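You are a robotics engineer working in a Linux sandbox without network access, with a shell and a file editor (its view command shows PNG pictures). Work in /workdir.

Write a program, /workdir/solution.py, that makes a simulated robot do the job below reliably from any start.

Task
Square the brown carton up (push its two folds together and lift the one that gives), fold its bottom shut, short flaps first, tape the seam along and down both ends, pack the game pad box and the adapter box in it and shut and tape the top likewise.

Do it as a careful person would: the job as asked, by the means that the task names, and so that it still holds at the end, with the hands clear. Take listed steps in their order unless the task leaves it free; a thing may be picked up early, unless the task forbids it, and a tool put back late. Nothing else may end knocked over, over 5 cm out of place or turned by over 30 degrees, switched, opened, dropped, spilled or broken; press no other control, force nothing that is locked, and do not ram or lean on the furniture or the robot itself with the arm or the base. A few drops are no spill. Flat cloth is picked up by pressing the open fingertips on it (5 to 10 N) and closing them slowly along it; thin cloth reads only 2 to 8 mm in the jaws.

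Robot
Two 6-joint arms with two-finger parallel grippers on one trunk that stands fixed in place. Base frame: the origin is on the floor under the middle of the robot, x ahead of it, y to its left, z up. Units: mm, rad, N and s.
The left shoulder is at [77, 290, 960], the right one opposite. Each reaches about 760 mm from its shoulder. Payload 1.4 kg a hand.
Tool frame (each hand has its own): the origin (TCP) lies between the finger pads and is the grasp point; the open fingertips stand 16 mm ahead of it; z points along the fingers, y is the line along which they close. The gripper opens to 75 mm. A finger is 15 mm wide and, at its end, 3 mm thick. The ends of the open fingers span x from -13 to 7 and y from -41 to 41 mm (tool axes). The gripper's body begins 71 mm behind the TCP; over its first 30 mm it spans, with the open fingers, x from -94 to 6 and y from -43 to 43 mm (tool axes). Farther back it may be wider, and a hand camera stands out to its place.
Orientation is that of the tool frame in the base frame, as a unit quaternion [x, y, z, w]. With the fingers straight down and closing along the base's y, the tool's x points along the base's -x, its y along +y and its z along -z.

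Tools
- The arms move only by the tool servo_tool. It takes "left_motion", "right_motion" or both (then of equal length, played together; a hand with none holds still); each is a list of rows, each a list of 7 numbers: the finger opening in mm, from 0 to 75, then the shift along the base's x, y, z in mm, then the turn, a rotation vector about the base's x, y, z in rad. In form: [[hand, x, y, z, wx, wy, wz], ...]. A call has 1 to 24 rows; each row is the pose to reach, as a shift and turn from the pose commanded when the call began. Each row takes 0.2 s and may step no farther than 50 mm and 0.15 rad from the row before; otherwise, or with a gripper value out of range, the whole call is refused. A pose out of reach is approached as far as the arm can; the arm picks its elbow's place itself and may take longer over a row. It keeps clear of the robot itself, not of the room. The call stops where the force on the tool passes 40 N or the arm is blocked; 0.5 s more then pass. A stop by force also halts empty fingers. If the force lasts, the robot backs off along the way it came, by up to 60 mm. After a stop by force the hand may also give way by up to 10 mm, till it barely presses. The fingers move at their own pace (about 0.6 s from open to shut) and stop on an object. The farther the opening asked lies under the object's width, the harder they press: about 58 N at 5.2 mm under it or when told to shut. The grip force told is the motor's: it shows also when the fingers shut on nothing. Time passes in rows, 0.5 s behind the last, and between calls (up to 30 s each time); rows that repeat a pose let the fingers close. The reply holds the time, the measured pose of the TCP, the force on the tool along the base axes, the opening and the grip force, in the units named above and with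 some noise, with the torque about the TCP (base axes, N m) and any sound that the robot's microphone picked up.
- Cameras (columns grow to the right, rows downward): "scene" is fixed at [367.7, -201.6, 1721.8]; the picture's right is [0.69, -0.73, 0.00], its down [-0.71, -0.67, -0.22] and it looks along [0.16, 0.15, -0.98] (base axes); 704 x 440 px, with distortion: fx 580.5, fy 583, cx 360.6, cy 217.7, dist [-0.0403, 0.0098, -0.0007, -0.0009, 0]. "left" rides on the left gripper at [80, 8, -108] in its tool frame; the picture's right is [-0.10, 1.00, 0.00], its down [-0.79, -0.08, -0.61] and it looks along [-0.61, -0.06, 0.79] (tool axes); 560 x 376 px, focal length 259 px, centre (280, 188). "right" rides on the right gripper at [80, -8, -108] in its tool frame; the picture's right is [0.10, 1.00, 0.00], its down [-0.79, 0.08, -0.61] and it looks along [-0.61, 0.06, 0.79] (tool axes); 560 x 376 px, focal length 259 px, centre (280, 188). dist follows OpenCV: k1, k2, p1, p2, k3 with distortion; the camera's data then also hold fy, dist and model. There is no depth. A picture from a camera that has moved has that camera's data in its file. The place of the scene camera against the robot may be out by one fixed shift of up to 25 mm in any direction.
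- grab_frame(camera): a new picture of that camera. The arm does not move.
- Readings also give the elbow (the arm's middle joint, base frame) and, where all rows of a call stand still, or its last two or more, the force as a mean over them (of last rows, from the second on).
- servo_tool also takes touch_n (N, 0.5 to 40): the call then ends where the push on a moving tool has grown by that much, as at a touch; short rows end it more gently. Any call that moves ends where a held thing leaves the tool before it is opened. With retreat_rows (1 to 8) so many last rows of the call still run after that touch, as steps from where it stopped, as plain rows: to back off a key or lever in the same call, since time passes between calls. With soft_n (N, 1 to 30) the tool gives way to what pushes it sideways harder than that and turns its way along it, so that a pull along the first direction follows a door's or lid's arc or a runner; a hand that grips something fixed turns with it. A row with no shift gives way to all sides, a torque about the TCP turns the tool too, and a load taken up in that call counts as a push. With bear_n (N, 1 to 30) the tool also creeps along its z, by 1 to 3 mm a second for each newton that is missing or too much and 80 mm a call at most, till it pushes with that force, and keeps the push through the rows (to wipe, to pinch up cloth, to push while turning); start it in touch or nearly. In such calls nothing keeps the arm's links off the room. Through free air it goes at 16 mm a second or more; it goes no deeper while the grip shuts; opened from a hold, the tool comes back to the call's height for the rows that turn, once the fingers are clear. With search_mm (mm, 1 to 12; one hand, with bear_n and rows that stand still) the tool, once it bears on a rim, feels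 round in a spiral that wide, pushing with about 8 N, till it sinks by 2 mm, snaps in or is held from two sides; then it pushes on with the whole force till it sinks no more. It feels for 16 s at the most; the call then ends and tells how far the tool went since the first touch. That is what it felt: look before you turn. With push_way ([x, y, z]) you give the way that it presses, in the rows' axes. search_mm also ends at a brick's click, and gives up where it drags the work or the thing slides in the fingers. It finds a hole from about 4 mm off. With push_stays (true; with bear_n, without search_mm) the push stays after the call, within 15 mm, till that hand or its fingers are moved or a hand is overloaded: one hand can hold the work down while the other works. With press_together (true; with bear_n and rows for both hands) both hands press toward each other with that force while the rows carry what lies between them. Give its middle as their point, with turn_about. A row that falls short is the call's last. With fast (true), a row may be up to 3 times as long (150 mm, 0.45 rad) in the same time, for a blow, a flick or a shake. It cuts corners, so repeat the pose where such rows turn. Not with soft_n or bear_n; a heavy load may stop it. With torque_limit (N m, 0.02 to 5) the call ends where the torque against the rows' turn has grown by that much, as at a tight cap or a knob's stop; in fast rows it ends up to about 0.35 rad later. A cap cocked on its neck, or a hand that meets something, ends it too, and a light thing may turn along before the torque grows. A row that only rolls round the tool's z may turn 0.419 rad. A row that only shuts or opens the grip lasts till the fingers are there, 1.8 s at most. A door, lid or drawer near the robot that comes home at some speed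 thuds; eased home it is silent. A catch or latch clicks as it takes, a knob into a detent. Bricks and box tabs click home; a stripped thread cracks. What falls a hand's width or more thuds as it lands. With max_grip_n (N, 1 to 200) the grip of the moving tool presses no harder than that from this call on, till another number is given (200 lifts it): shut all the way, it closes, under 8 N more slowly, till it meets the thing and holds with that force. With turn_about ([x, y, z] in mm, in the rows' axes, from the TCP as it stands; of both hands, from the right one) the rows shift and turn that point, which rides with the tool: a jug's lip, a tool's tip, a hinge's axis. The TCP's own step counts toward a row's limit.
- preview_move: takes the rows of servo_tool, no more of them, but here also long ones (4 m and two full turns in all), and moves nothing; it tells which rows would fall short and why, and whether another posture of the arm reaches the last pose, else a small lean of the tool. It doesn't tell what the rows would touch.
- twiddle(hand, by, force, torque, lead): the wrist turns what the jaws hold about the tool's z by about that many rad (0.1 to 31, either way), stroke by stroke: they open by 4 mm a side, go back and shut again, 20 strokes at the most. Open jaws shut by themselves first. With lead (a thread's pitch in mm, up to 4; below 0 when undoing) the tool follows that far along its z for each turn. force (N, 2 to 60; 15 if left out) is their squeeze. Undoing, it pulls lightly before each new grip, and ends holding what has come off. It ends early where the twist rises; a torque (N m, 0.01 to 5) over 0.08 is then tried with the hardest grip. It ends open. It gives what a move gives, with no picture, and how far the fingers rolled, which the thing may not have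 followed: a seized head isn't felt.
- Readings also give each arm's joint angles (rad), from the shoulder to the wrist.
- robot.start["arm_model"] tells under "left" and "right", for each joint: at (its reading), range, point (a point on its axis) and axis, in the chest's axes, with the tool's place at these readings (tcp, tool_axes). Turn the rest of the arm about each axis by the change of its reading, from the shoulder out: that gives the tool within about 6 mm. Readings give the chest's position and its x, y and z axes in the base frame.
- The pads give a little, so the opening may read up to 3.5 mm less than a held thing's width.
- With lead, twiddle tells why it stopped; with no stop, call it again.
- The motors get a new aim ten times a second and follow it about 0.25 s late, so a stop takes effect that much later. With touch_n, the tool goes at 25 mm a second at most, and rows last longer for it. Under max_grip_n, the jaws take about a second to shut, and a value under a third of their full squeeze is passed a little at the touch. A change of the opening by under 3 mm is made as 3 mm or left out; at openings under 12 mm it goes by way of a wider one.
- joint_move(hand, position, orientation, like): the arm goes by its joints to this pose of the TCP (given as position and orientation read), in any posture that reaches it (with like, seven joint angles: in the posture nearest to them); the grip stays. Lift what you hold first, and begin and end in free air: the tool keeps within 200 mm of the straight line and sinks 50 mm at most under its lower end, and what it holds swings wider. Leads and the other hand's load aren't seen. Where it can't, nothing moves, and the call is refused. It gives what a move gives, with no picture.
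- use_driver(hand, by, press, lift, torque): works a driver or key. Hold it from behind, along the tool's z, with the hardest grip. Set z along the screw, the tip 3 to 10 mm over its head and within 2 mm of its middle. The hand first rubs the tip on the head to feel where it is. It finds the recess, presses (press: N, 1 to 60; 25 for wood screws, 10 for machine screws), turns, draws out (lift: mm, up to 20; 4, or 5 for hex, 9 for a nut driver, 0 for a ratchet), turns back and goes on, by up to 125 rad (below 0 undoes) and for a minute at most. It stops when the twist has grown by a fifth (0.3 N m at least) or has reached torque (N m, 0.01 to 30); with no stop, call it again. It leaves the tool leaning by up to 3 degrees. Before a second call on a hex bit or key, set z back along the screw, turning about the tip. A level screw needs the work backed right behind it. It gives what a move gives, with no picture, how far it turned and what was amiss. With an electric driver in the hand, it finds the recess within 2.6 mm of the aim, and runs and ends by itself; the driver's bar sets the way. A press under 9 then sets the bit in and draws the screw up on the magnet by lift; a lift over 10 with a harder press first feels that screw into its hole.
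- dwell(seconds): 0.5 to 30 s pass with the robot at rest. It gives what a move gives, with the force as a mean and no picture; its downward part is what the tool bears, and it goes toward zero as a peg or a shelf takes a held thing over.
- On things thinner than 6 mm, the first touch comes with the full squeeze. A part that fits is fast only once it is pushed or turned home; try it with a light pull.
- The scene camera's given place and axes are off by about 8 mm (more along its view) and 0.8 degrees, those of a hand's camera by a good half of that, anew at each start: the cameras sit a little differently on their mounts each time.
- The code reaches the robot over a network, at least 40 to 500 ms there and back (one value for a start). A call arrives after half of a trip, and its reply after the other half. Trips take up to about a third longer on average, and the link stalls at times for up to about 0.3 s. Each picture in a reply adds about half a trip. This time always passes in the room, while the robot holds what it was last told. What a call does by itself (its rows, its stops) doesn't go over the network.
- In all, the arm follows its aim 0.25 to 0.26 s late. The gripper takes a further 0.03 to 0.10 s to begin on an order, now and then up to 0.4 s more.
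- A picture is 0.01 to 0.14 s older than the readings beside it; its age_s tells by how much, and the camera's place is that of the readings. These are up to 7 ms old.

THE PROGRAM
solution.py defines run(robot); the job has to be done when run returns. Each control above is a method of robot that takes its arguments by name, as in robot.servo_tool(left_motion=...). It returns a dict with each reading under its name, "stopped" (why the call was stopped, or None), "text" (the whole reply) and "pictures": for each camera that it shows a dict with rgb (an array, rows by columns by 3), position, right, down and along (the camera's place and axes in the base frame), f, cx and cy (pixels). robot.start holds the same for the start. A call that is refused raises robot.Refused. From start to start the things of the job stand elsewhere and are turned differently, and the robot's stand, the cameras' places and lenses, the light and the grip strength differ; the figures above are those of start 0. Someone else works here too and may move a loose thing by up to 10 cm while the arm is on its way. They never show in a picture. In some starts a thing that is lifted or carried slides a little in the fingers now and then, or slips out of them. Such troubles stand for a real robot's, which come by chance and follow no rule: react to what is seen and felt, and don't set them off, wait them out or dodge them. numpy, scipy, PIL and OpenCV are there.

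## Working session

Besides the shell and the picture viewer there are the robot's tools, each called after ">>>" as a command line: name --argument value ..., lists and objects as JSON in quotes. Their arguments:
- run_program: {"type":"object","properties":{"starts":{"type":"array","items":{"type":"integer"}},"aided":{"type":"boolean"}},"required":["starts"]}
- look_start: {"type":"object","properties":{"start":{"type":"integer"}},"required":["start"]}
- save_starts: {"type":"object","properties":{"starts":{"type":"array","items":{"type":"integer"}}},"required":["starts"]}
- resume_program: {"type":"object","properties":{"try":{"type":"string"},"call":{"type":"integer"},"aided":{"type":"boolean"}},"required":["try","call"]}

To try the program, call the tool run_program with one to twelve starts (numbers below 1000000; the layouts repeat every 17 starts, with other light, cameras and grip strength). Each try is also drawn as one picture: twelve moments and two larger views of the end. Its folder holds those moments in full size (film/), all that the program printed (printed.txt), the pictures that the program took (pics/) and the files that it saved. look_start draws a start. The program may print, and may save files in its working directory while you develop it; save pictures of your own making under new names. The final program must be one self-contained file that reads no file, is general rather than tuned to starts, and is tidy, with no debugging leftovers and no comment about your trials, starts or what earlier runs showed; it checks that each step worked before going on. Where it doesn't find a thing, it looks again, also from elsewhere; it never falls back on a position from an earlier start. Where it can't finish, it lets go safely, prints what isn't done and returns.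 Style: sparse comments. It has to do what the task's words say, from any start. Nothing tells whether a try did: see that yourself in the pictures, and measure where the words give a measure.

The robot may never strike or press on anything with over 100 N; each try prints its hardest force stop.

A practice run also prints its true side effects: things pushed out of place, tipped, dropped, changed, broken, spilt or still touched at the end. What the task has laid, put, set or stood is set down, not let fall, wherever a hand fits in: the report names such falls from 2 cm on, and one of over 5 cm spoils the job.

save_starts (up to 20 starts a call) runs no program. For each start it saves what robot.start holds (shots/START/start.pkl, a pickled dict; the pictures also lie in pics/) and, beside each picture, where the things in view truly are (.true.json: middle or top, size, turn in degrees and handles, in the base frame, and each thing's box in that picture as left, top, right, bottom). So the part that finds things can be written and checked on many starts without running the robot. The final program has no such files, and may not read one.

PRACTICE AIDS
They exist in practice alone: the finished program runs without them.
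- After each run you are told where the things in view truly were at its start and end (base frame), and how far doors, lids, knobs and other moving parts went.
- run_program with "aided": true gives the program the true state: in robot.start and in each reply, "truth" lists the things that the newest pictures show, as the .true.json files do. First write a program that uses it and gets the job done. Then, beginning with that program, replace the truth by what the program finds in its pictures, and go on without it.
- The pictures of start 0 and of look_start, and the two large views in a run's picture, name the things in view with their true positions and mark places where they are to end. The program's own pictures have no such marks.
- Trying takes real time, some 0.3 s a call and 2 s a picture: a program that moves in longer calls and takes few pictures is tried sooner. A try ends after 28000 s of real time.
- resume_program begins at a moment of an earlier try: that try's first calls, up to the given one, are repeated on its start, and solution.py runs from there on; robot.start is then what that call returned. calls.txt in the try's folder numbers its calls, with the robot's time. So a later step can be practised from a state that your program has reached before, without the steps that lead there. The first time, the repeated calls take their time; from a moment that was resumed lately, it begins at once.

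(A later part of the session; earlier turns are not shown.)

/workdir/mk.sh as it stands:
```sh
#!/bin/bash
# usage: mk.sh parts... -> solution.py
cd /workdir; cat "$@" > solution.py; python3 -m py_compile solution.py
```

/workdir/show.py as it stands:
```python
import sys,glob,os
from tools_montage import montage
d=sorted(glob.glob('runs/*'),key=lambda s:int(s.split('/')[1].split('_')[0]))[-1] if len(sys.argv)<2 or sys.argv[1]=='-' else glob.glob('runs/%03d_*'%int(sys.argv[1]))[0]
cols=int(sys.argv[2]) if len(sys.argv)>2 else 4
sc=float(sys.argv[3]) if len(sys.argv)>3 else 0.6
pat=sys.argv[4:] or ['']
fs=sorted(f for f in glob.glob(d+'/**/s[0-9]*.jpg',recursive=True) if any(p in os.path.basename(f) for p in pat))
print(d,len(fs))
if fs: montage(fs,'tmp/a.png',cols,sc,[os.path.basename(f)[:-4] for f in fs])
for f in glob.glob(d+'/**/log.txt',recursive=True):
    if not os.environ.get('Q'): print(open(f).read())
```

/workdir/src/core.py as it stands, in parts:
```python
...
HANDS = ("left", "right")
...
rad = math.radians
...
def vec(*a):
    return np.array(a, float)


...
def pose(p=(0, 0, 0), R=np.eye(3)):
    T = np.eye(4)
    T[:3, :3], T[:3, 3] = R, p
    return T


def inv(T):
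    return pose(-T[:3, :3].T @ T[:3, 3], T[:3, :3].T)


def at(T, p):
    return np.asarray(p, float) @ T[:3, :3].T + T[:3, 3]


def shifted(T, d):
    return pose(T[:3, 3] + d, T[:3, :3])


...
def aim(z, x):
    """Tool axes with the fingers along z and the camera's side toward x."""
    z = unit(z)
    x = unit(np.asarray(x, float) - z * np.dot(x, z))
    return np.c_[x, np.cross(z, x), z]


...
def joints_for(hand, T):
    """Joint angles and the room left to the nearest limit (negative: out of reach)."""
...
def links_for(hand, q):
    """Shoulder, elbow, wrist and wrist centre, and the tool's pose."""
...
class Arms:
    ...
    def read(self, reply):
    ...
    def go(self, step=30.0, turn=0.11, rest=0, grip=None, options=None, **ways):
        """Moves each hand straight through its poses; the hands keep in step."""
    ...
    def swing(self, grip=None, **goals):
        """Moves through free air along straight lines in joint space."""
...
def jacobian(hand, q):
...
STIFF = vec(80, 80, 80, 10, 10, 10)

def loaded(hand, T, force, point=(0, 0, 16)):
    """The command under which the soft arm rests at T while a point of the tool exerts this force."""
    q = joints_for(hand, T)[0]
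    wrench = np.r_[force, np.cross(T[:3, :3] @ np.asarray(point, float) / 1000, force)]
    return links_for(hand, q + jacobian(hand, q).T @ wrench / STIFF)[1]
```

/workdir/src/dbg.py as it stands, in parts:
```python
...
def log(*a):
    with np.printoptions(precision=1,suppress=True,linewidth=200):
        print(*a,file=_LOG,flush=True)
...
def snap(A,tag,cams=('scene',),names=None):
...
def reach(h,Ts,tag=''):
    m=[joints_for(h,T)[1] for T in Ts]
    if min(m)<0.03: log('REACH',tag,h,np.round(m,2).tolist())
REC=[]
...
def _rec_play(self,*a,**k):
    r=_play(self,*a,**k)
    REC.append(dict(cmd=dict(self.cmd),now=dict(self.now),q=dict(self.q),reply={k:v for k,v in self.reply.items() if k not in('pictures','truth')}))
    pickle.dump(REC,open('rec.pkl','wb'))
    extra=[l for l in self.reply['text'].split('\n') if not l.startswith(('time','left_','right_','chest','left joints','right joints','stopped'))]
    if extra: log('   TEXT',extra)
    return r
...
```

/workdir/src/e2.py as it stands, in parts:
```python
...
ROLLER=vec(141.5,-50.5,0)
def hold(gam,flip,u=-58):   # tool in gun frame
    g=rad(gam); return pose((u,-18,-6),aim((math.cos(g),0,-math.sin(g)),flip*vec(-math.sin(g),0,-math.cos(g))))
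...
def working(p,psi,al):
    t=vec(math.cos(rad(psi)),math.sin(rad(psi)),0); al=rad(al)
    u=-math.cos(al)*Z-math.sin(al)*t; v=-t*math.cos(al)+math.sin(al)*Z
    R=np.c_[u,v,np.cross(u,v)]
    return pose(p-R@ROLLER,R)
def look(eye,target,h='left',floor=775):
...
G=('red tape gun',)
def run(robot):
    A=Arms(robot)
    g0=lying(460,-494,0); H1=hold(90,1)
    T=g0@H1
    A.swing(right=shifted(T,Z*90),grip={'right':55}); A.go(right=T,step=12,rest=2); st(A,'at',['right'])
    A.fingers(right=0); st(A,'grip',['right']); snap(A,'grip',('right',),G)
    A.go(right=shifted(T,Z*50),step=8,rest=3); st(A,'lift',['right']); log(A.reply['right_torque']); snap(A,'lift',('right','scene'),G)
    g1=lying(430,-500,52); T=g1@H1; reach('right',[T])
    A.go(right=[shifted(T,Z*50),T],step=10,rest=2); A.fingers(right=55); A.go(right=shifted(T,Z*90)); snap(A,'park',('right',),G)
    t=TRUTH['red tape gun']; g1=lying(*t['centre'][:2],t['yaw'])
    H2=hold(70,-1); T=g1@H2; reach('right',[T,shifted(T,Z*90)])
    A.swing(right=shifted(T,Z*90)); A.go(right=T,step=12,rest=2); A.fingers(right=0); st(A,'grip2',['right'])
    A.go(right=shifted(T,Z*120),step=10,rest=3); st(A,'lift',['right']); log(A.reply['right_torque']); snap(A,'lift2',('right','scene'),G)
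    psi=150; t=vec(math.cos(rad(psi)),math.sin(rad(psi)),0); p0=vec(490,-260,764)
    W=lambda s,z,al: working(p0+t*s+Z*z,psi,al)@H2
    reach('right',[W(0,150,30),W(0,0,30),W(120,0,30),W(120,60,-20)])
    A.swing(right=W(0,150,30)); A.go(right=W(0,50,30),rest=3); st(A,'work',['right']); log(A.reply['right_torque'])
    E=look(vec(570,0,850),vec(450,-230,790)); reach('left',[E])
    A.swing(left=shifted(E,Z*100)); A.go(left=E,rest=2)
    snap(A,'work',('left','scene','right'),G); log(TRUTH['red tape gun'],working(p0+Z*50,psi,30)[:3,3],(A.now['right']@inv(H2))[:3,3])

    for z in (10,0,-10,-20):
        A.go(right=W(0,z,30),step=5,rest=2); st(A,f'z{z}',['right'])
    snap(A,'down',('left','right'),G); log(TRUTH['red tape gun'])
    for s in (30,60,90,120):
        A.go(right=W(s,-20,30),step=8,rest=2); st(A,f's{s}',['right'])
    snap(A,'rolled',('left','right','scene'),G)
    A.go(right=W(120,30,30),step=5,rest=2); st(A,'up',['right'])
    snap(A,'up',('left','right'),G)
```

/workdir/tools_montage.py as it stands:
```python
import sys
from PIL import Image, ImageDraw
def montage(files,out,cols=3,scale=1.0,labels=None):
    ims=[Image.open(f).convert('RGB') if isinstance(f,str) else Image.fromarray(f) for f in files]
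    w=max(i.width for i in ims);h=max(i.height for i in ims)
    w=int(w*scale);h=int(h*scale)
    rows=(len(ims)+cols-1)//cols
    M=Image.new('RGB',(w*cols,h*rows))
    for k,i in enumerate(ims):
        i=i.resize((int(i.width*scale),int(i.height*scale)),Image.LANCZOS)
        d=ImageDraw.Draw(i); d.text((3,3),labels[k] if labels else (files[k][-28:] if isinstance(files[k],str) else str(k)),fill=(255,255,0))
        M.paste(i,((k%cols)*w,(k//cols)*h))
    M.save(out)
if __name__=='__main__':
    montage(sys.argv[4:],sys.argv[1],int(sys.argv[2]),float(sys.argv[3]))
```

View /workdir/tmp/a.png

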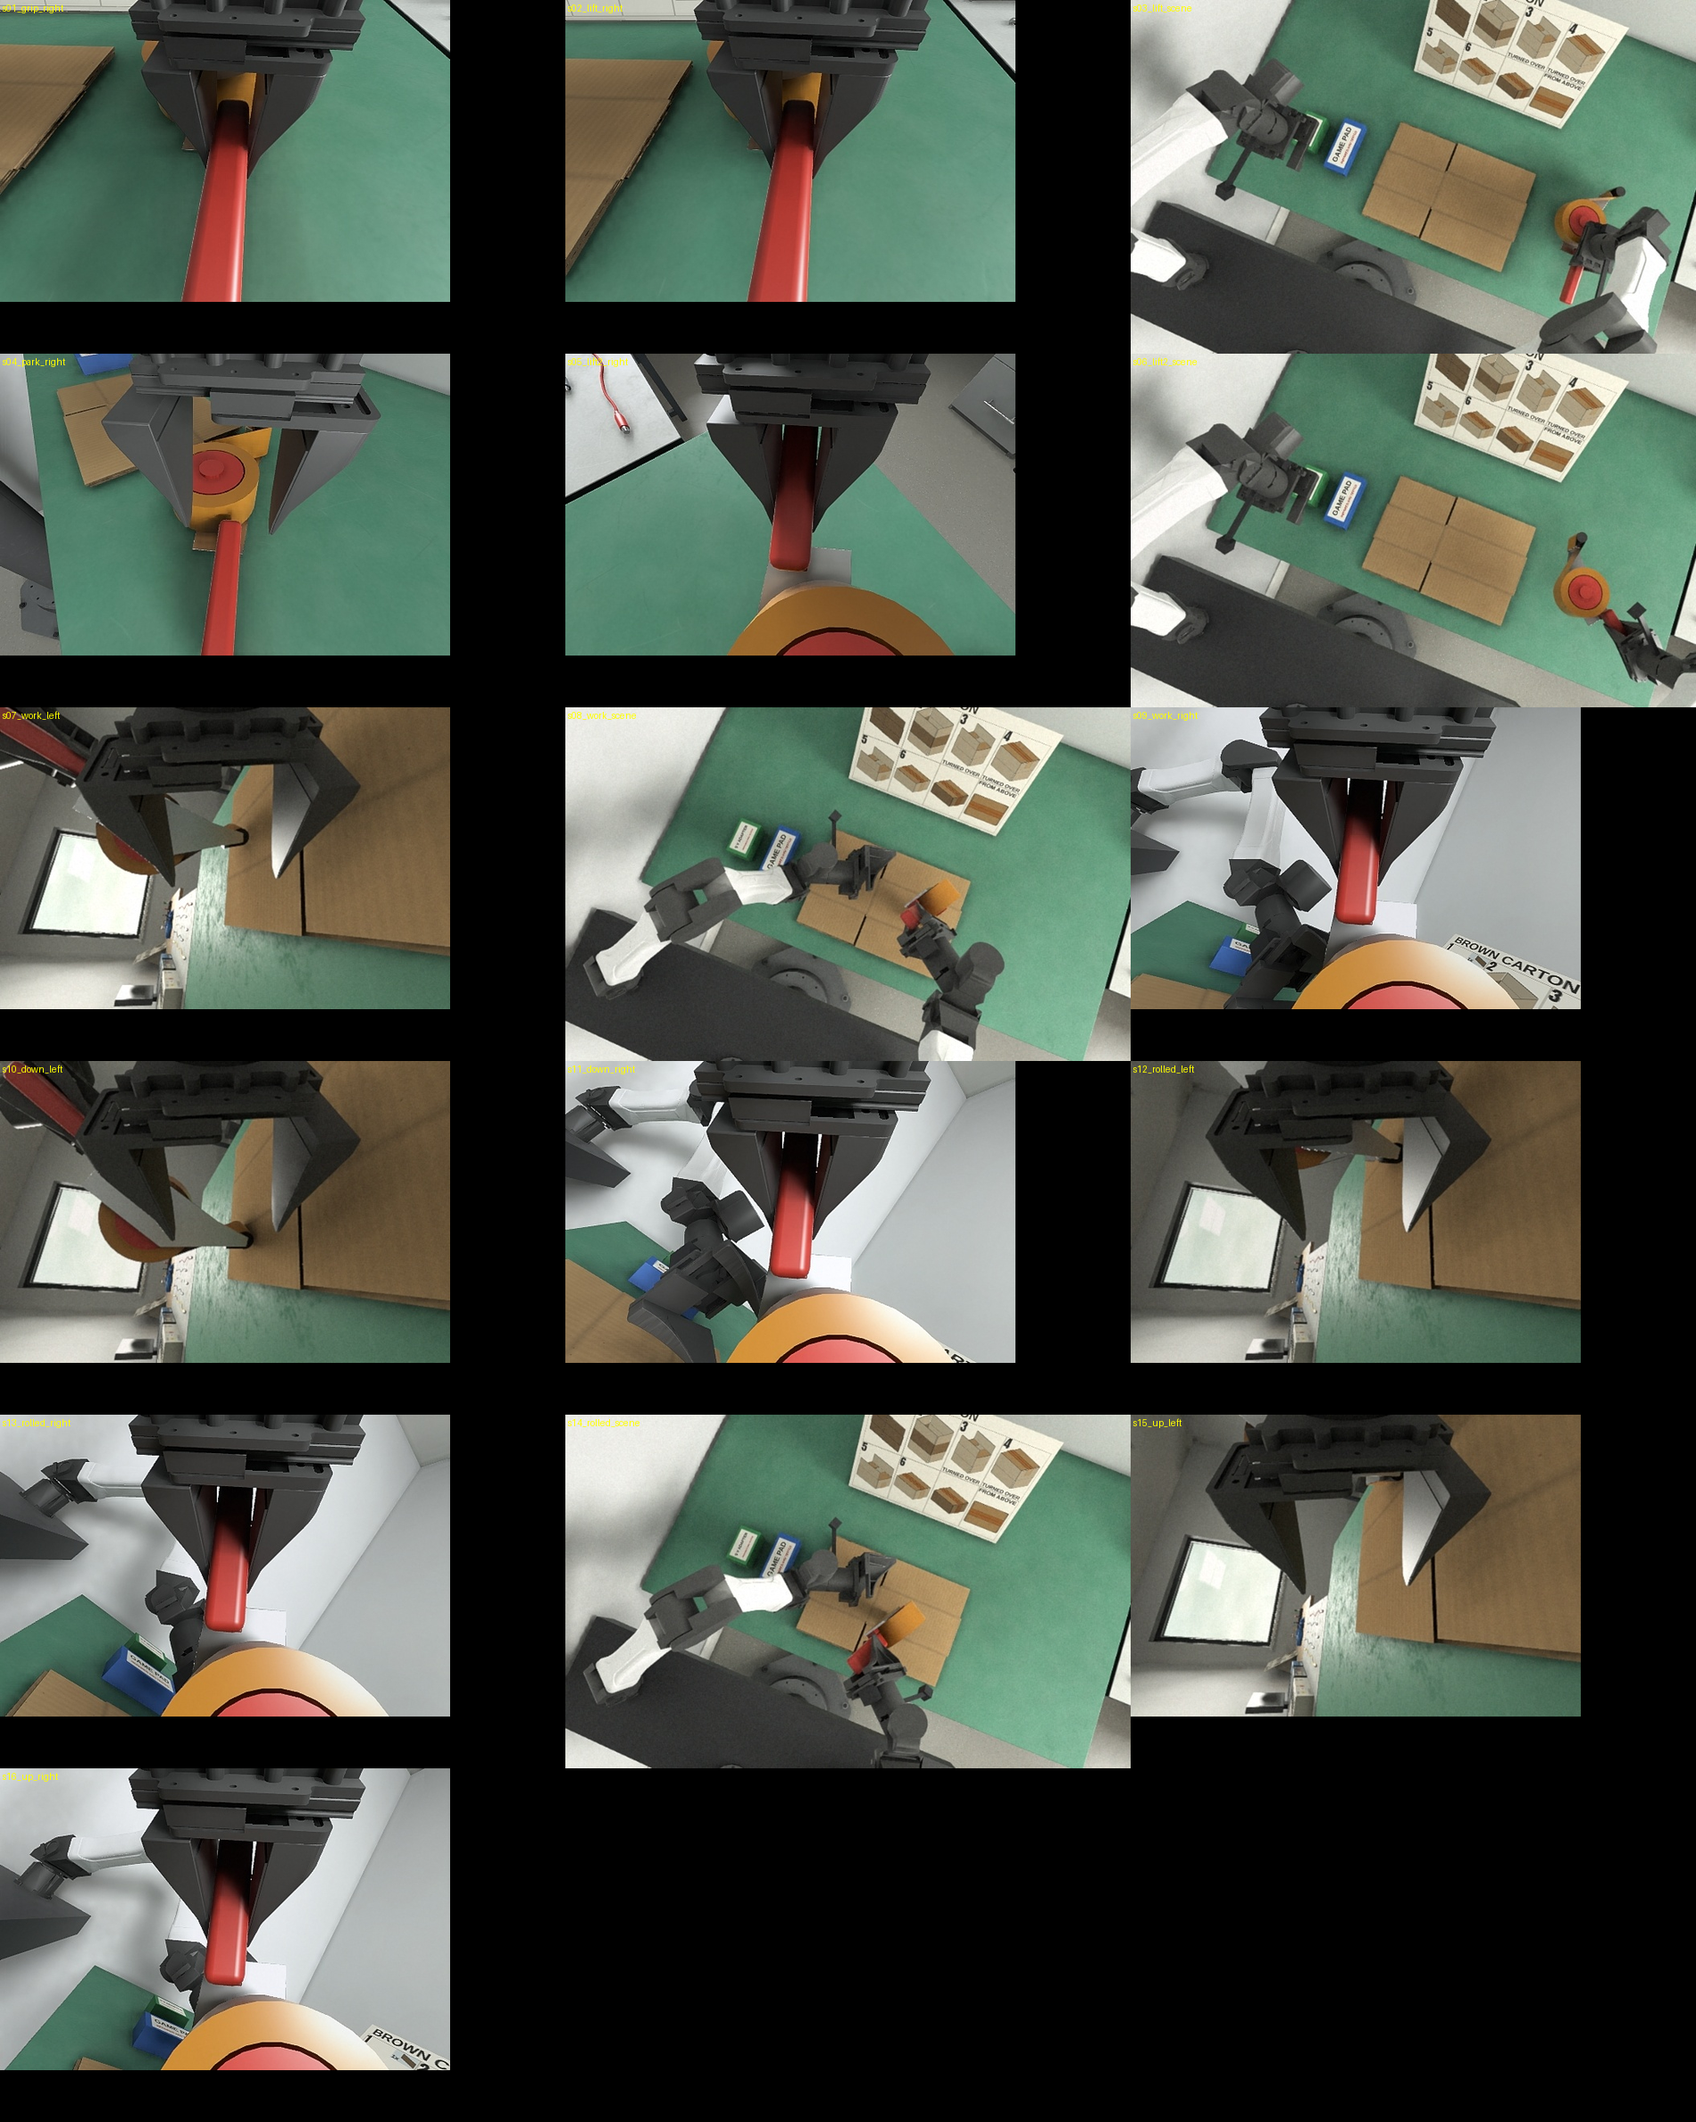

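```bash
cd /workdir; cat runs/011_start15/calls.txt | cut -c1-110 | tail -22; python3 - <<'E'
import cv2,glob
fs=sorted(glob.glob('runs/011_start15/**/s10*.jpg',recursive=True))+sorted(glob.glob('runs/011_start15/**/s07*.jpg',recursive=True))+sorted(glob.glob('runs/011_start15/**/s12*.jpg',recursive=True))
import numpy as np
o=[]
for f,(x,y) in zip(fs,((290,200),(290,160),(290,110))):
    im=cv2.imread(f); c=im[y-50:y+50,x-70:x+50]; c=np.clip(c*2.0,0,255).astype('uint8')
    o.append(cv2.rotate(cv2.resize(c,None,fx=4,fy=4,interpolation=cv2.INTER_CUBIC),cv2.ROTATE_90_CLOCKWISE))
cv2.imwrite('tmp/a.png',np.hstack(o))
E
```

```text
22 45.1 s servo_tool
23 45.9 s servo_tool
24 47.6 s servo_tool
25 47.7 s grab_frame
26 47.8 s grab_frame
27 47.9 s grab_frame
28 50.5 s servo_tool
29 51.9 s servo_tool
30 53.2 s servo_tool
31 54.6 s servo_tool
32 54.7 s grab_frame
33 54.8 s grab_frame
34 56.6 s servo_tool
35 58.4 s servo_tool
36 60.1 s servo_tool
37 61.9 s servo_tool
38 62.0 s grab_frame
39 62.0 s grab_frame
40 62.1 s grab_frame
41 65.2 s servo_tool
42 65.2 s grab_frame
43 65.3 s grab_frame
```

View /workdir/tmp/a.png

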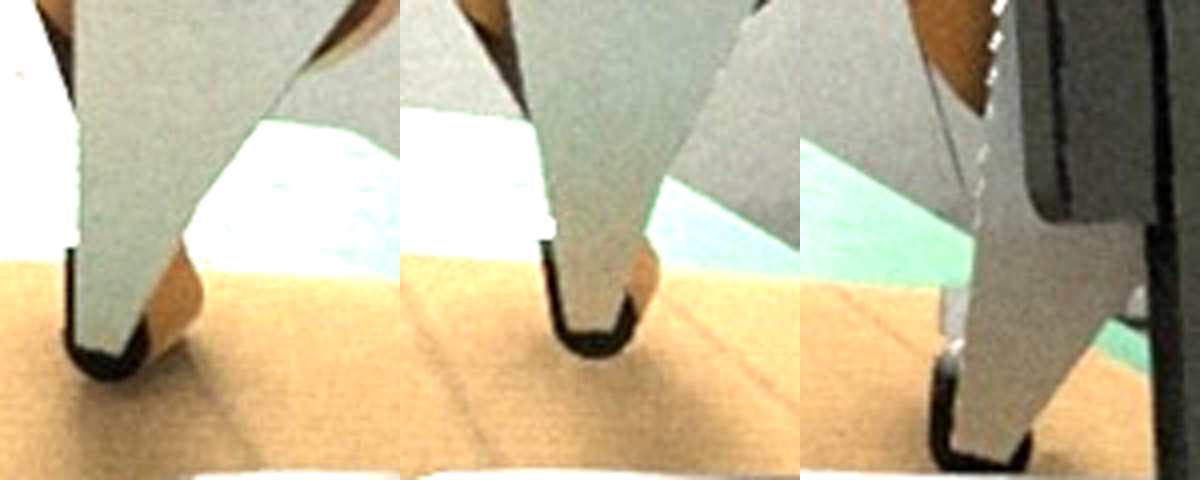

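```bash
cd /workdir; python3 - <<'E'
s=open('src/core.py').read()
a=s.index('def loaded(')
s=s[:a]+'''def loaded(hand, T, *loads):
    """The command under which the soft arm rests at T while it exerts these forces at these points of the tool."""
    q = joints_for(hand, T)[0]
    wrench = sum(np.r_[f, np.cross(T[:3, :3] @ np.asarray(p, float) / 1000, f)] for f, p in loads)
    return links_for(hand, q + jacobian(hand, q).T @ wrench / STIFF)[1]
'''
open('src/core.py','w').write(s)
E
cat >> src/dbg.py <<'E'
def resume(A,run):
    import glob
    rec=pickle.load(open(glob.glob('/workdir/runs/%03d_*/**/rec.pkl'%run,recursive=True)[0],'rb'))
    rec=[r for r in rec if r['reply']['time']<=A.robot.start['time']+1e-6]; r=rec[-1]
    A.cmd=dict(r['cmd']); A.now={**r['now'],**A.now}; A.read(r['reply']); A.grip=dict(r.get('grip',{h:(0 if A.width[h]<50 else 75) for h in HANDS})); REC.extend(rec)
E
sed -i "s/REC.append(dict(cmd=dict(self.cmd),/REC.append(dict(grip=dict(self.grip),cmd=dict(self.cmd),/" src/dbg.py
python3 - <<'E'
s=open('/workdir/src/e2.py').read()
open('/workdir/src/gun0.py','w').write(s[:s.index('def run(')])
E
cat > src/e3.py <<'E'
def run(robot):
    A=Arms(robot); resume(A,11)
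    H2=hold(70,-1); Hi=inv(H2)
    psi=150; t=vec(math.cos(rad(psi)),math.sin(rad(psi)),0); p0=vec(490,-260,764)
    def W(s,z,al,f=0,pull=0):
        return loaded('right',working(p0+t*s+Z*z,psi,al)@H2,(4.6*Z,at(Hi,vec(8,-8,0))),(-f*Z+pull*t,at(Hi,ROLLER)))
    def rep(tag):
        Gp=A.now['right']@Hi; p=at(Gp,ROLLER)-p0
        log(tag,'roller s,n,z',vec(p@t,p@np.cross(Z,t),p[2]),'al %.1f roll %.1f'%(math.degrees(math.atan2(-Gp[:3,0]@t,-Gp[2,0])),math.degrees(math.asin(Gp[2,2]))),'F',A.force['right'],A.reply['stopped'])
    def mv(*a,step=6,**k):
        A.go(right=W(*a,**k),step=step,turn=0.05,rest=2); rep(str(a))
    mv(0,30,35)
    E=look(vec(570,0,830),vec(450,-230,900)); A.swing(left=shifted(E,Z*60)); A.go(left=E)
    mv(0,0,35); mv(0,0,35,5); mv(0,0,35,12); snap(A,'down',('left',),G)
    for s in (20,40,70,100): mv(s,0,35,12)
    snap(A,'rolled',('left','scene'),G)
    mv(100,0,35); mv(100,30,35); mv(100,60,35)
    snap(A,'up',('left','scene'),G)
E
./mk.sh src/core.py src/dbg.py src/gun0.py src/e3.py
```

```text
(no output)
```

>>> resume_program --try "011_start15" --call 24 --aided true

```text
start 15: the program ran to its end; ended at 79 s after 18 calls; force stops 0; side effects: tape gun is still touched; picture: runs/012_start15/film.png
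truly, at the start (base frame, mm): brown carton middle [440.0, -85.0, 742.0], turned -90.0 degrees; game pad box middle [450.0, 125.0, 760.0], turned -90.0 degrees; brown carton inside top [395.0, -85.0, 823.0], turned -90.0 degrees; adapter box middle [450.0, 220.0, 765.0], turned -90.0 degrees; red tape gun middle [460.0, -494.0, 769.0], turned 0.0 degrees; brown carton right bottom flap middle [353.0, -275.0, 745.0], turned to -0.0 degrees (shut 90.0, open 0.0); brown carton back bottom flap middle [349.0, -245.0, 751.0], turned to 0.0 degrees (shut 90.0, open 0.0); brown carton left bottom flap middle [353.0, -55.0, 748.0], turned to 0.0 degrees (shut 90.0, open 0.0); brown carton left wall middle [440.0, -55.0, 748.0], turned to 2.0 degrees (shut 90.0, open 0.0); brown carton front bottom flap middle [349.0, -85.0, 742.0], turned to 0.0 degrees (shut 90.0, open 0.0); brown carton back wall middle [440.0, -245.0, 751.0], turned to 178.0 degrees (shut 90.0, open 0.0); brown carton left top flap middle [527.0, -55.0, 748.0], turned to 0.0 degrees (shut 90.0, open 0.0); brown carton front top flap middle [531.0, -85.0, 742.0], turned to 0.0 degrees (shut 90.0, open 0.0); brown carton back top flap middle [531.0, -245.0, 751.0], turned to 0.0 degrees (shut 90.0, open 0.0)
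truly, at the end (base frame, mm): game pad box middle [450.0, 125.0, 760.0], turned -90.0 degrees; brown carton inside top [395.0, -85.0, 823.0], turned -90.0 degrees; adapter box middle [450.0, 220.0, 765.0], turned -90.0 degrees; red tape gun middle [366.0, -187.0, 966.0], turned -28.0 degrees; brown carton front top flap middle [531.0, -85.0, 742.0], turned to 0.0 degrees (shut 90.0, open 0.0); brown carton left top flap middle [527.0, -55.0, 748.0], turned to 0.0 degrees (shut 90.0, open 0.0); brown carton left wall middle [440.0, -55.0, 748.0], turned to 2.0 degrees (shut 90.0, open 0.0); brown carton back top flap middle [531.0, -245.0, 751.0], turned to 0.0 degrees (shut 90.0, open 0.0); brown carton back wall middle [440.0, -245.0, 751.0], turned to 178.0 degrees (shut 90.0, open 0.0); brown carton front bottom flap middle [349.0, -85.0, 742.0], turned to 0.0 degrees (shut 90.0, open 0.0); brown carton left bottom flap middle [353.0, -55.0, 748.0], turned to 0.0 degrees (shut 90.0, open 0.0); brown carton back bottom flap middle [349.0, -245.0, 751.0], turned to 0.0 degrees (shut 90.0, open 0.0); leaflet middle [810.0, -165.0, 873.0], turned -90.0 degrees
truly, parts that move: brown carton right bottom flap turns from 90 (shut) to 0 (open) degrees: -0 at the start, -0 to -0 on the way, 0 at the end; brown carton back bottom flap turns from 90 (shut) to 0 (open) degrees: 0 at the start, 0 to 0 on the way, 0 at the end; brown carton left bottom flap turns from 90 (shut) to 0 (open) degrees: 0 at the start, 0 to 0 on the way, 0 at the end; brown carton left wall turns from 90 (shut) to 0 (open) degrees: 2 at the start, 2 to 2 on the way, 2 at the end; brown carton front bottom flap turns from 90 (shut) to 0 (open) degrees: 0 at the start, 0 to 0 on the way, 0 at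 the end; brown carton back wall turns from 90 (shut) to 0 (open) degrees: 178 at the start, 178 to 178 on the way, 178 at the end; brown carton left top flap turns from 90 (shut) to 0 (open) degrees: 0 at the start, 0 to 0 on the way, 0 at the end; brown carton front top flap turns from 90 (shut) to 0 (open) degrees: 0 at the start, 0 to 0 on the way, 0 at the end
```

```bash
cd /workdir; python3 show.py - 3 0.8; ls runs/012*; head -3 runs/012*/calls.txt; tail -2 runs/012*/calls.txt
```

```text
runs/012_start15 5
(0, 30, 35) roller s,n,z [-1.5 -1.1 32.7] al 34.9 roll -0.5 F [ 0.7 -0.3 -2.9] None
(0, 0, 35) roller s,n,z [-2.7 -3.1  4.3] al 35.2 roll -0.6 F [-0.1 -0.6 -2.2] None
(0, 0, 35, 5) roller s,n,z [ 2.1  0.2 -0.8] al 34.5 roll 0.0 F [-1.7 -0.8  1.1] None
(0, 0, 35, 12) roller s,n,z [ 7.4  3.5 -5.5] al 33.3 roll 0.3 F [-0.8 -1.3  8.8] None
   down lW=2 tapegun[452, -239, 908] y-28.0 t91
(20, 0, 35, 12) roller s,n,z [19.4  6.4 -5.3] al 34.3 roll 0.6 F [ 1.5 -1.3  4.8] None
(40, 0, 35, 12) roller s,n,z [37.6  7.5 -4.8] al 34.6 roll 0.7 F [ 2.1 -1.6  5.6] None
(70, 0, 35, 12) roller s,n,z [67.1  7.4 -3.8] al 34.8 roll 0.6 F [ 2.3 -1.8  5.7] None
(100, 0, 35, 12) roller s,n,z [99.2  9.3 -5.9] al 34.4 roll 1.0 F [ 1.7 -1.4  5.7] None
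   rolled lW=2 tapegun[370, -195, 909] y-30.0 t91
(100, 0, 35) roller s,n,z [96.7 -4.6  5.5] al 35.7 roll -0.7 F [-0.4  0.5 -4.6] None
(100, 30, 35) roller s,n,z [99.4 -2.1 31.1] al 35.3 roll -0.2 F [ 0.6  0.  -6.2] None
(100, 60, 35) roller s,n,z [99.5 -1.2 61.3] al 35.2 roll -0.2 F [ 0.3  0.9 -5.8] None
   up lW=2 tapegun[366, -187, 966] y-28.0 t91

calls.txt
film
film.png
log.txt
pics
printed.txt
rec.pkl
s01_down_left.jpg
s02_rolled_left.jpg
s03_rolled_scene.jpg
s04_up_left.jpg
s05_up_scene.jpg
solution.py
1 1.7 s servo_tool
2 4.2 s servo_tool
3 5.8 s servo_tool
41 78.9 s grab_frame
42 79.0 s grab_frame
```

View /workdir/tmp/a.png

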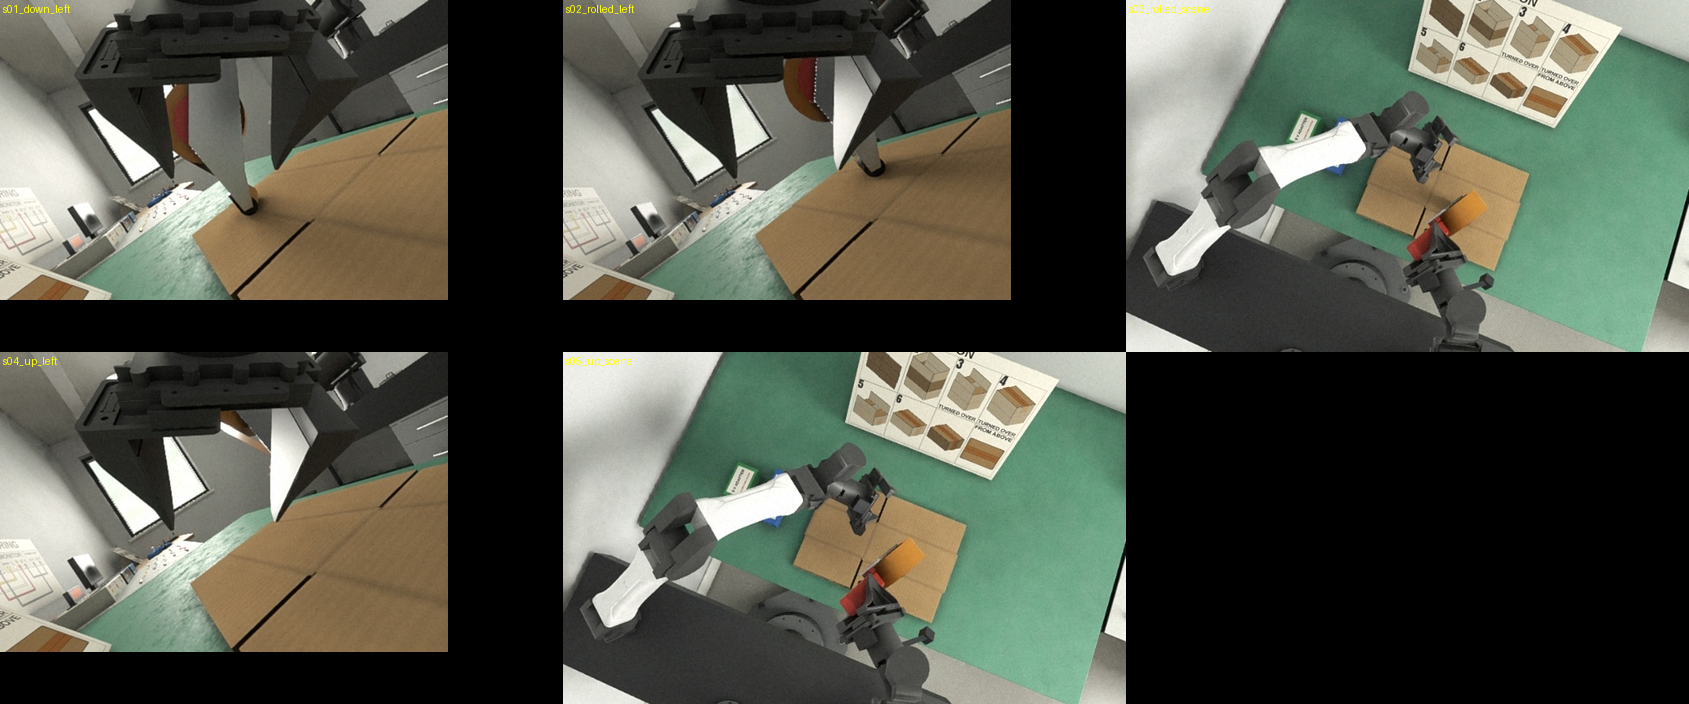

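```bash
cd /workdir; ls runs/00[2-5]*/ runs/002*/pics runs/003*/pics| head -80; ls tmp
```

```text
runs/002_start1/:
pics

runs/002_start1/pics:
000_left.json
000_left.png
000_right.json
000_right.png
000_scene.json
000_scene.png

runs/003_start15/:
calls.txt
film
film.png
pics
printed.txt
solution.py

runs/003_start15/pics:
000_left.json
000_left.png
000_right.json
000_right.png
000_scene.json
000_scene.png
004_left.json
004_left.png
006_left.json
006_left.png
010_right.json
010_right.png
012_right.json
012_right.png
014_right.json
014_right.png
016_right.json
016_right.png
018_scene.json
018_scene.png

runs/004_start15/:
calls.txt
film
film.png
log.txt
pics
printed.txt
s01_above_left.jpg
s02_above_right.jpg
s03_above_scene.jpg
s04_pushed_left.jpg
s05_pushed_right.jpg
s06_pushed_scene.jpg
s07_th10_scene.jpg
s08_th20_scene.jpg
s09_th35_scene.jpg
s10_th50_scene.jpg
s11_th70_scene.jpg
s12_th90_scene.jpg
s13_up_left.jpg
s14_up_right.jpg
s15_rel_scene.jpg
s16_rel5_scene.jpg
solution.py

runs/005_start15/:
calls.txt
film
film.png
log.txt
pics
printed.txt
s01_pushed_left.jpg
s02_pushed_right.jpg
s03_pushed_scene.jpg
s04_th10_scene.jpg
s05_th20_scene.jpg
s06_th35_scene.jpg
s07_th50_scene.jpg
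a.png
log.txt
m1.png
m2.png
search1.py
```

```bash
cd /workdir; python3 - <<'E'
from tools_montage import montage
montage(['runs/003_start15/pics/%03d_right.png'%i for i in (10,12,14,16)],'tmp/a.png',2,1.4,['10','12','14','16'])
E
```

```text
(no output)
```

View /workdir/tmp/a.png

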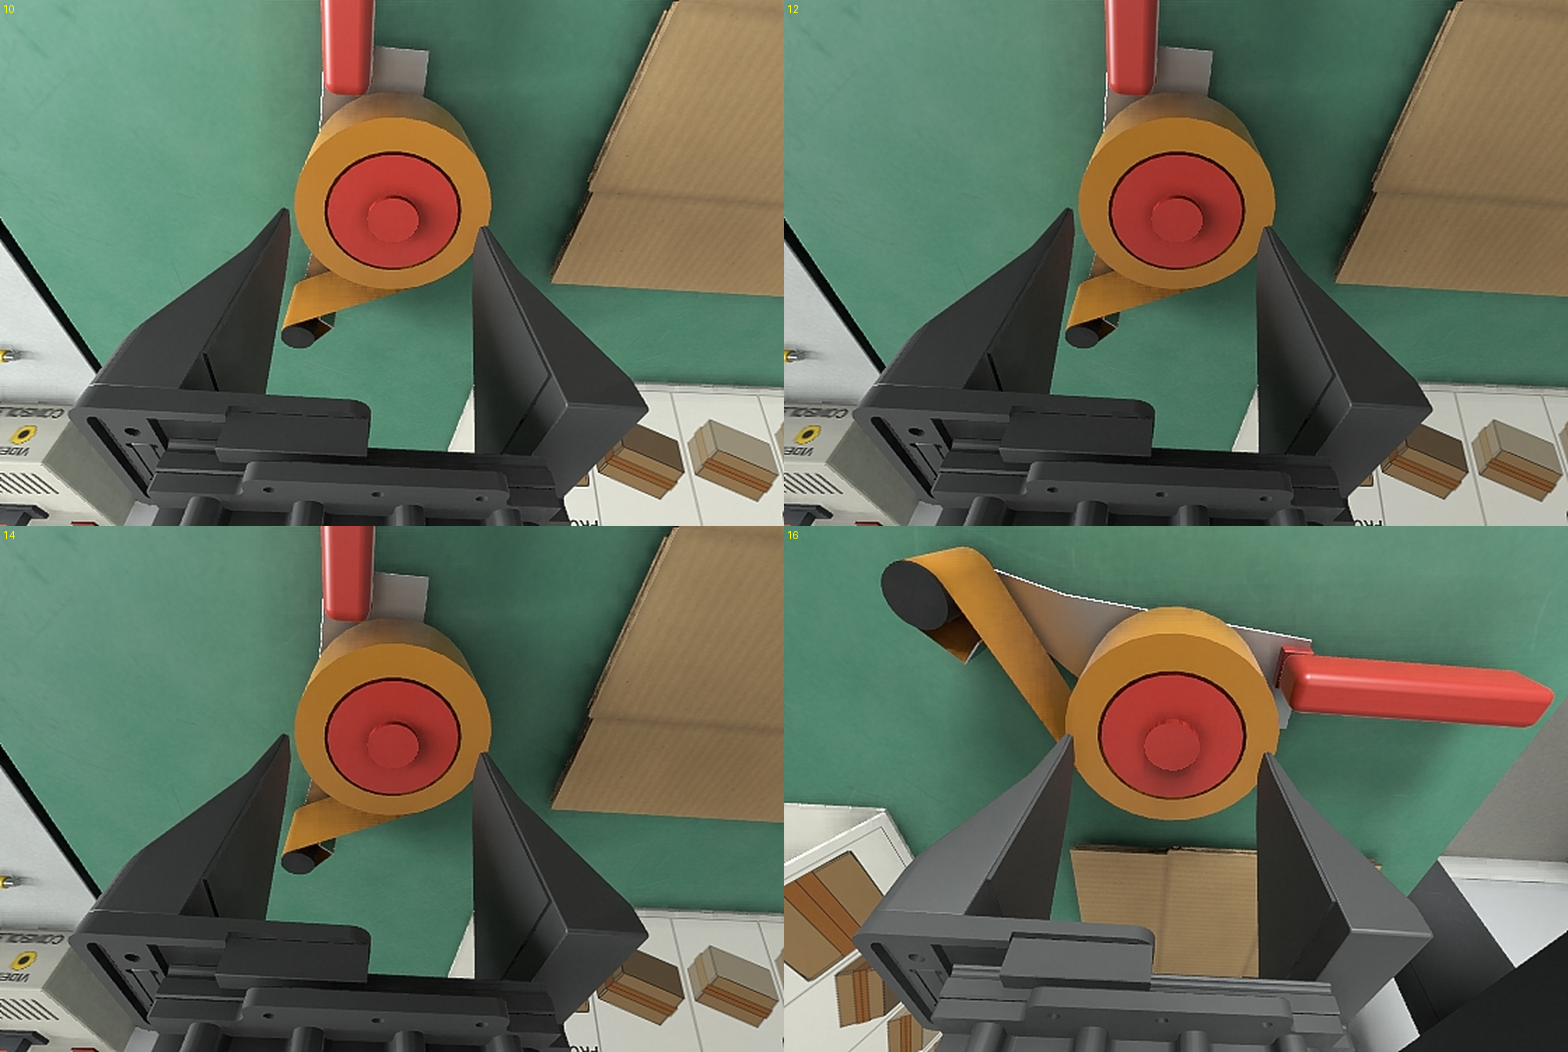

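```bash
cd /workdir; cat > src/e3.py <<'E'
def run(robot):
    A=Arms(robot); resume(A,11)
    H2=hold(70,-1); Hi=inv(H2)
    psi=160; t=vec(math.cos(rad(psi)),math.sin(rad(psi)),0); p0=vec(470,-62,762)
    def W(s,z,al,f=0,pull=0):
        T=working(p0+t*s+Z*z,psi,al)@H2; reach('right',[T],str((s,z,al)))
        return loaded('right',T,(4.6*Z,at(Hi,vec(8,-8,0))),(-f*Z+pull*t,at(Hi,ROLLER)))
    def rep(tag):
        Gp=A.now['right']@Hi; p=at(Gp,ROLLER)-p0
        log(tag,'roller s,n,z',vec(p@t,p@np.cross(Z,t),p[2]),'al %.1f roll %.1f'%(math.degrees(math.atan2(-Gp[:3,0]@t,-Gp[2,0])),math.degrees(math.asin(Gp[2,2]))),'F',A.force['right'],A.reply['stopped'])
    def mv(*a,step=6,rest=2,**k):
        A.go(right=W(*a,**k),step=step,turn=0.05,rest=rest); rep(str(a))
    A.swing(left=pose((400,250,1000),aim(-Z,-X)))
    mv(0,40,35,step=20)
    for al in (35,0,-25,60):
        mv(0,30,al,step=15); mv(0,0,al); mv(0,0,al,14,rest=10); mv(60,0,al,14,step=4); mv(60,0,al); mv(60,30,al)
        snap(A,'up',('scene',),G)
E
./mk.sh src/core.py src/dbg.py src/gun0.py src/e3.py
```

```text
(no output)
```

>>> resume_program --try "011_start15" --call 24 --aided true

```text
start 15: the program ran to its end; ended at 153 s after 35 calls; force stops 0; side effects: tape gun is still touched; picture: runs/013_start15/film.png
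truly, at the start (base frame, mm): brown carton middle [440.0, -85.0, 742.0], turned -90.0 degrees; game pad box middle [450.0, 125.0, 760.0], turned -90.0 degrees; brown carton inside top [395.0, -85.0, 823.0], turned -90.0 degrees; adapter box middle [450.0, 220.0, 765.0], turned -90.0 degrees; red tape gun middle [460.0, -494.0, 769.0], turned 0.0 degrees; brown carton right bottom flap middle [353.0, -275.0, 745.0], turned to -0.0 degrees (shut 90.0, open 0.0); brown carton back bottom flap middle [349.0, -245.0, 751.0], turned to 0.0 degrees (shut 90.0, open 0.0); brown carton left bottom flap middle [353.0, -55.0, 748.0], turned to 0.0 degrees (shut 90.0, open 0.0); brown carton left wall middle [440.0, -55.0, 748.0], turned to 2.0 degrees (shut 90.0, open 0.0); brown carton front bottom flap middle [349.0, -85.0, 742.0], turned to 0.0 degrees (shut 90.0, open 0.0); brown carton back wall middle [440.0, -245.0, 751.0], turned to 178.0 degrees (shut 90.0, open 0.0); brown carton left top flap middle [527.0, -55.0, 748.0], turned to 0.0 degrees (shut 90.0, open 0.0); brown carton front top flap middle [531.0, -85.0, 742.0], turned to 0.0 degrees (shut 90.0, open 0.0); brown carton back top flap middle [531.0, -245.0, 751.0], turned to 0.0 degrees (shut 90.0, open 0.0)
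truly, at the end (base frame, mm): game pad box middle [450.0, 125.0, 760.0], turned -90.0 degrees; brown carton inside top [395.0, -85.0, 823.0], turned -90.0 degrees; adapter box middle [450.0, 220.0, 765.0], turned -90.0 degrees; red tape gun middle [329.0, -10.0, 900.0], turned -21.0 degrees; brown carton left bottom flap middle [353.0, -55.0, 748.0], turned to 0.0 degrees (shut 90.0, open 0.0); brown carton front bottom flap middle [349.0, -85.0, 742.0], turned to 0.0 degrees (shut 90.0, open 0.0); brown carton left wall middle [440.0, -55.0, 748.0], turned to 2.0 degrees (shut 90.0, open 0.0); brown carton left top flap middle [527.0, -55.0, 748.0], turned to 0.0 degrees (shut 90.0, open 0.0); brown carton back bottom flap middle [349.0, -245.0, 751.0], turned to 0.0 degrees (shut 90.0, open 0.0); brown carton front top flap middle [531.0, -85.0, 742.0], turned to 0.0 degrees (shut 90.0, open 0.0); brown carton back wall middle [440.0, -245.0, 751.0], turned to 178.0 degrees (shut 90.0, open 0.0); brown carton back top flap middle [531.0, -245.0, 751.0], turned to 0.0 degrees (shut 90.0, open 0.0)
truly, parts that move: brown carton right bottom flap turns from 90 (shut) to 0 (open) degrees: -0 at the start, -0 to -0 on the way, -0 at the end; brown carton back bottom flap turns from 90 (shut) to 0 (open) degrees: 0 at the start, 0 to 0 on the way, 0 at the end; brown carton left bottom flap turns from 90 (shut) to 0 (open) degrees: 0 at the start, 0 to 0 on the way, 0 at the end; brown carton left wall turns from 90 (shut) to 0 (open) degrees: 2 at the start, 2 to 2 on the way, 2 at the end; brown carton front bottom flap turns from 90 (shut) to 0 (open) degrees: 0 at the start, 0 to 0 on the way, 0 at the end; brown carton back wall turns from 90 (shut) to 0 (open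) degrees: 178 at the start, 178 to 178 on the way, 178 at the end; brown carton left top flap turns from 90 (shut) to 0 (open) degrees: 0 at the start, 0 to 0 on the way, 0 at the end; brown carton front top flap turns from 90 (shut) to 0 (open) degrees: 0 at the start, 0 to 0 on the way, 0 at the end
```

```bash
cd /workdir; python3 show.py - 2 0.8
```

```text
runs/013_start15 4
(0, 40, 35) roller s,n,z [ 1.2 -1.1 41.4] al 34.9 roll -0.4 F [-0.4 -0.9 -3.5] None
(0, 30, 35) roller s,n,z [-0.6 -3.7 34.9] al 35.2 roll -0.7 F [ 0.3 -0.3 -1.4] None
(0, 0, 35) roller s,n,z [-2.3 -4.4  5.6] al 35.3 roll -0.9 F [-0.3  0.6 -2. ] None
   TEXT ['stops so far: 1']
(0, 0, 35, 14) roller s,n,z [2.1 2.  3. ] al 34.8 roll -0.1 F [ 0.  -0.3 -1.2] stopped in row 24 (right hand): the arm was blocked; the commanded pose is now the measured one
   TEXT ['stops so far: 2']
(60, 0, 35, 14) roller s,n,z [44.2  7.9  2.8] al 37.0 roll 0.8 F [ 0.7 -0.1  8.3] stopped in row 12 (right hand): the arm was blocked; the commanded pose is now the measured one
   TEXT ['stops so far: 2']
(60, 0, 35) roller s,n,z [62.6 -6.2  4.4] al 34.7 roll -1.1 F [ 0.1  0.3 -5.3] None
   TEXT ['stops so far: 2']
(60, 30, 35) roller s,n,z [67.7 -0.1 25.6] al 33.7 roll 0.1 F [-0.3  0.1 -6.1] None
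   up lW=2 tapegun[369, -26, 929] y-19.0 t90
   TEXT ['stops so far: 2']
(0, 30, 0) roller s,n,z [ 7.9 -1.4 30.9] al -0.9 roll -0.5 F [-2.8 -0.2 -4.7] None
   TEXT ['stops so far: 2']
(0, 0, 0) roller s,n,z [ 7.4 -2.4  2.9] al -0.9 roll -0.5 F [-0.1 -0.2 -2.6] None
   TEXT ['stops so far: 2']
(0, 0, 0, 14) roller s,n,z [ 8.3  1.3 -2.5] al -1.3 roll 0.3 F [-0.3  0.3  9.9] None
   TEXT ['stops so far: 2']
(60, 0, 0, 14) roller s,n,z [47.1 -4.  -2.1] al 1.7 roll -0.7 F [3.5 0.1 8.8] None
   TEXT ['stops so far: 2']
(60, 0, 0) roller s,n,z [66.6 -0.5  1. ] al -0.9 roll -0.4 F [-2.  -1.1 -4.5] None
   TEXT ['stops so far: 2']
(60, 30, 0) roller s,n,z [69.   0.3 26.9] al -1.4 roll -0.1 F [ 0.4  0.2 -6.2] None
   up lW=2 tapegun[452, -57, 927] y152.0 t90
   TEXT ['stops so far: 2']
(0, 30, -25) roller s,n,z [ 6.5 -0.2 33.5] al -25.7 roll -0.2 F [-6.2  0.6 -4.7] None
   TEXT ['stops so far: 2']
(0, 0, -25) roller s,n,z [ 6.6 -0.8  5.3] al -26.0 roll -0.4 F [ 0.3  0.1 -3. ] None
   TEXT ['stops so far: 2']
(0, 0, -25, 14) roller s,n,z [ 1.3  1.6 -7.3] al -25.2 roll 0.6 F [0.2 0.2 8.4] None
   TEXT ['stops so far: 2']
(60, 0, -25, 14) roller s,n,z [49.4 -0.7 -7.7] al -23.5 roll -0.0 F [ 3.5 -0.1  8.7] None
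   TEXT ['stops so far: 2']
(60, 0, -25) roller s,n,z [65.3 -0.5 -0.4] al -26.3 roll -0.5 F [ 2.8  0.2 -4.4] None
   TEXT ['stops so far: 2']
(60, 30, -25) roller s,n,z [67.4  0.3 27.3] al -26.6 roll -0.3 F [ 1.1 -0.2 -5.6] None
   up lW=2 tapegun[506, -77, 893] y160.0 t90
   TEXT ['stops so far: 2']
(0, 30, 60) roller s,n,z [ 8.6 -1.7 26. ] al 58.2 roll -0.3 F [ 0.3 -0.5 -0.6] None
   TEXT ['right hand out of reach, approached as far as the arm can: row 6 (row 6: joint 4 at its end (1 is at the shoulder); short by 5.0 mm and 0.0 rad)', 'stops so far: 2']
(0, 0, 60) roller s,n,z [ 5.8 -3.5  6.6] al 58.9 roll -0.8 F [-0.3 -0.9 -2.2] None
   TEXT ['stops so far: 3']
(0, 0, 60, 14) roller s,n,z [ 8.1 -3.4  1.7] al 59.1 roll 0.5 F [-1.6  0.2  9.6] stopped in row 11 (right hand): the arm was blocked; the commanded pose is now the measured one
REACH (60, 0, 60) right [0.03]
   TEXT ["right hand out of reach, approached as far as the arm can: row 1 (row 1: the arm would meet the robot's body; short by 4.0 mm and 0.017 rad)", 'stops so far: 3']
(60, 0, 60, 14) roller s,n,z [49.1  1.4 -5.1] al 59.2 roll 0.6 F [0.4 1.1 5.9] None
REACH (60, 0, 60) right [0.03]
   TEXT ['right hand out of reach, approached as far as the arm can: row 18 (row 18: joint 4 at its end (1 is at the shoulder); short by 4.0 mm and 0.035 rad)', 'stops so far: 3']
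(60, 0, 60) roller s,n,z [52.2 -5.5  3.4] al 59.2 roll -0.3 F [-1.8 -0.1 -4. ] None
   TEXT ['stops so far: 3']
(60, 30, 60) roller s,n,z [55.7 -2.1 24.1] al 58.1 roll 0.3 F [-0.1 -0.1 -6.5] None
   up lW=2 tapegun[329, -10, 900] y-21.0 t88
```

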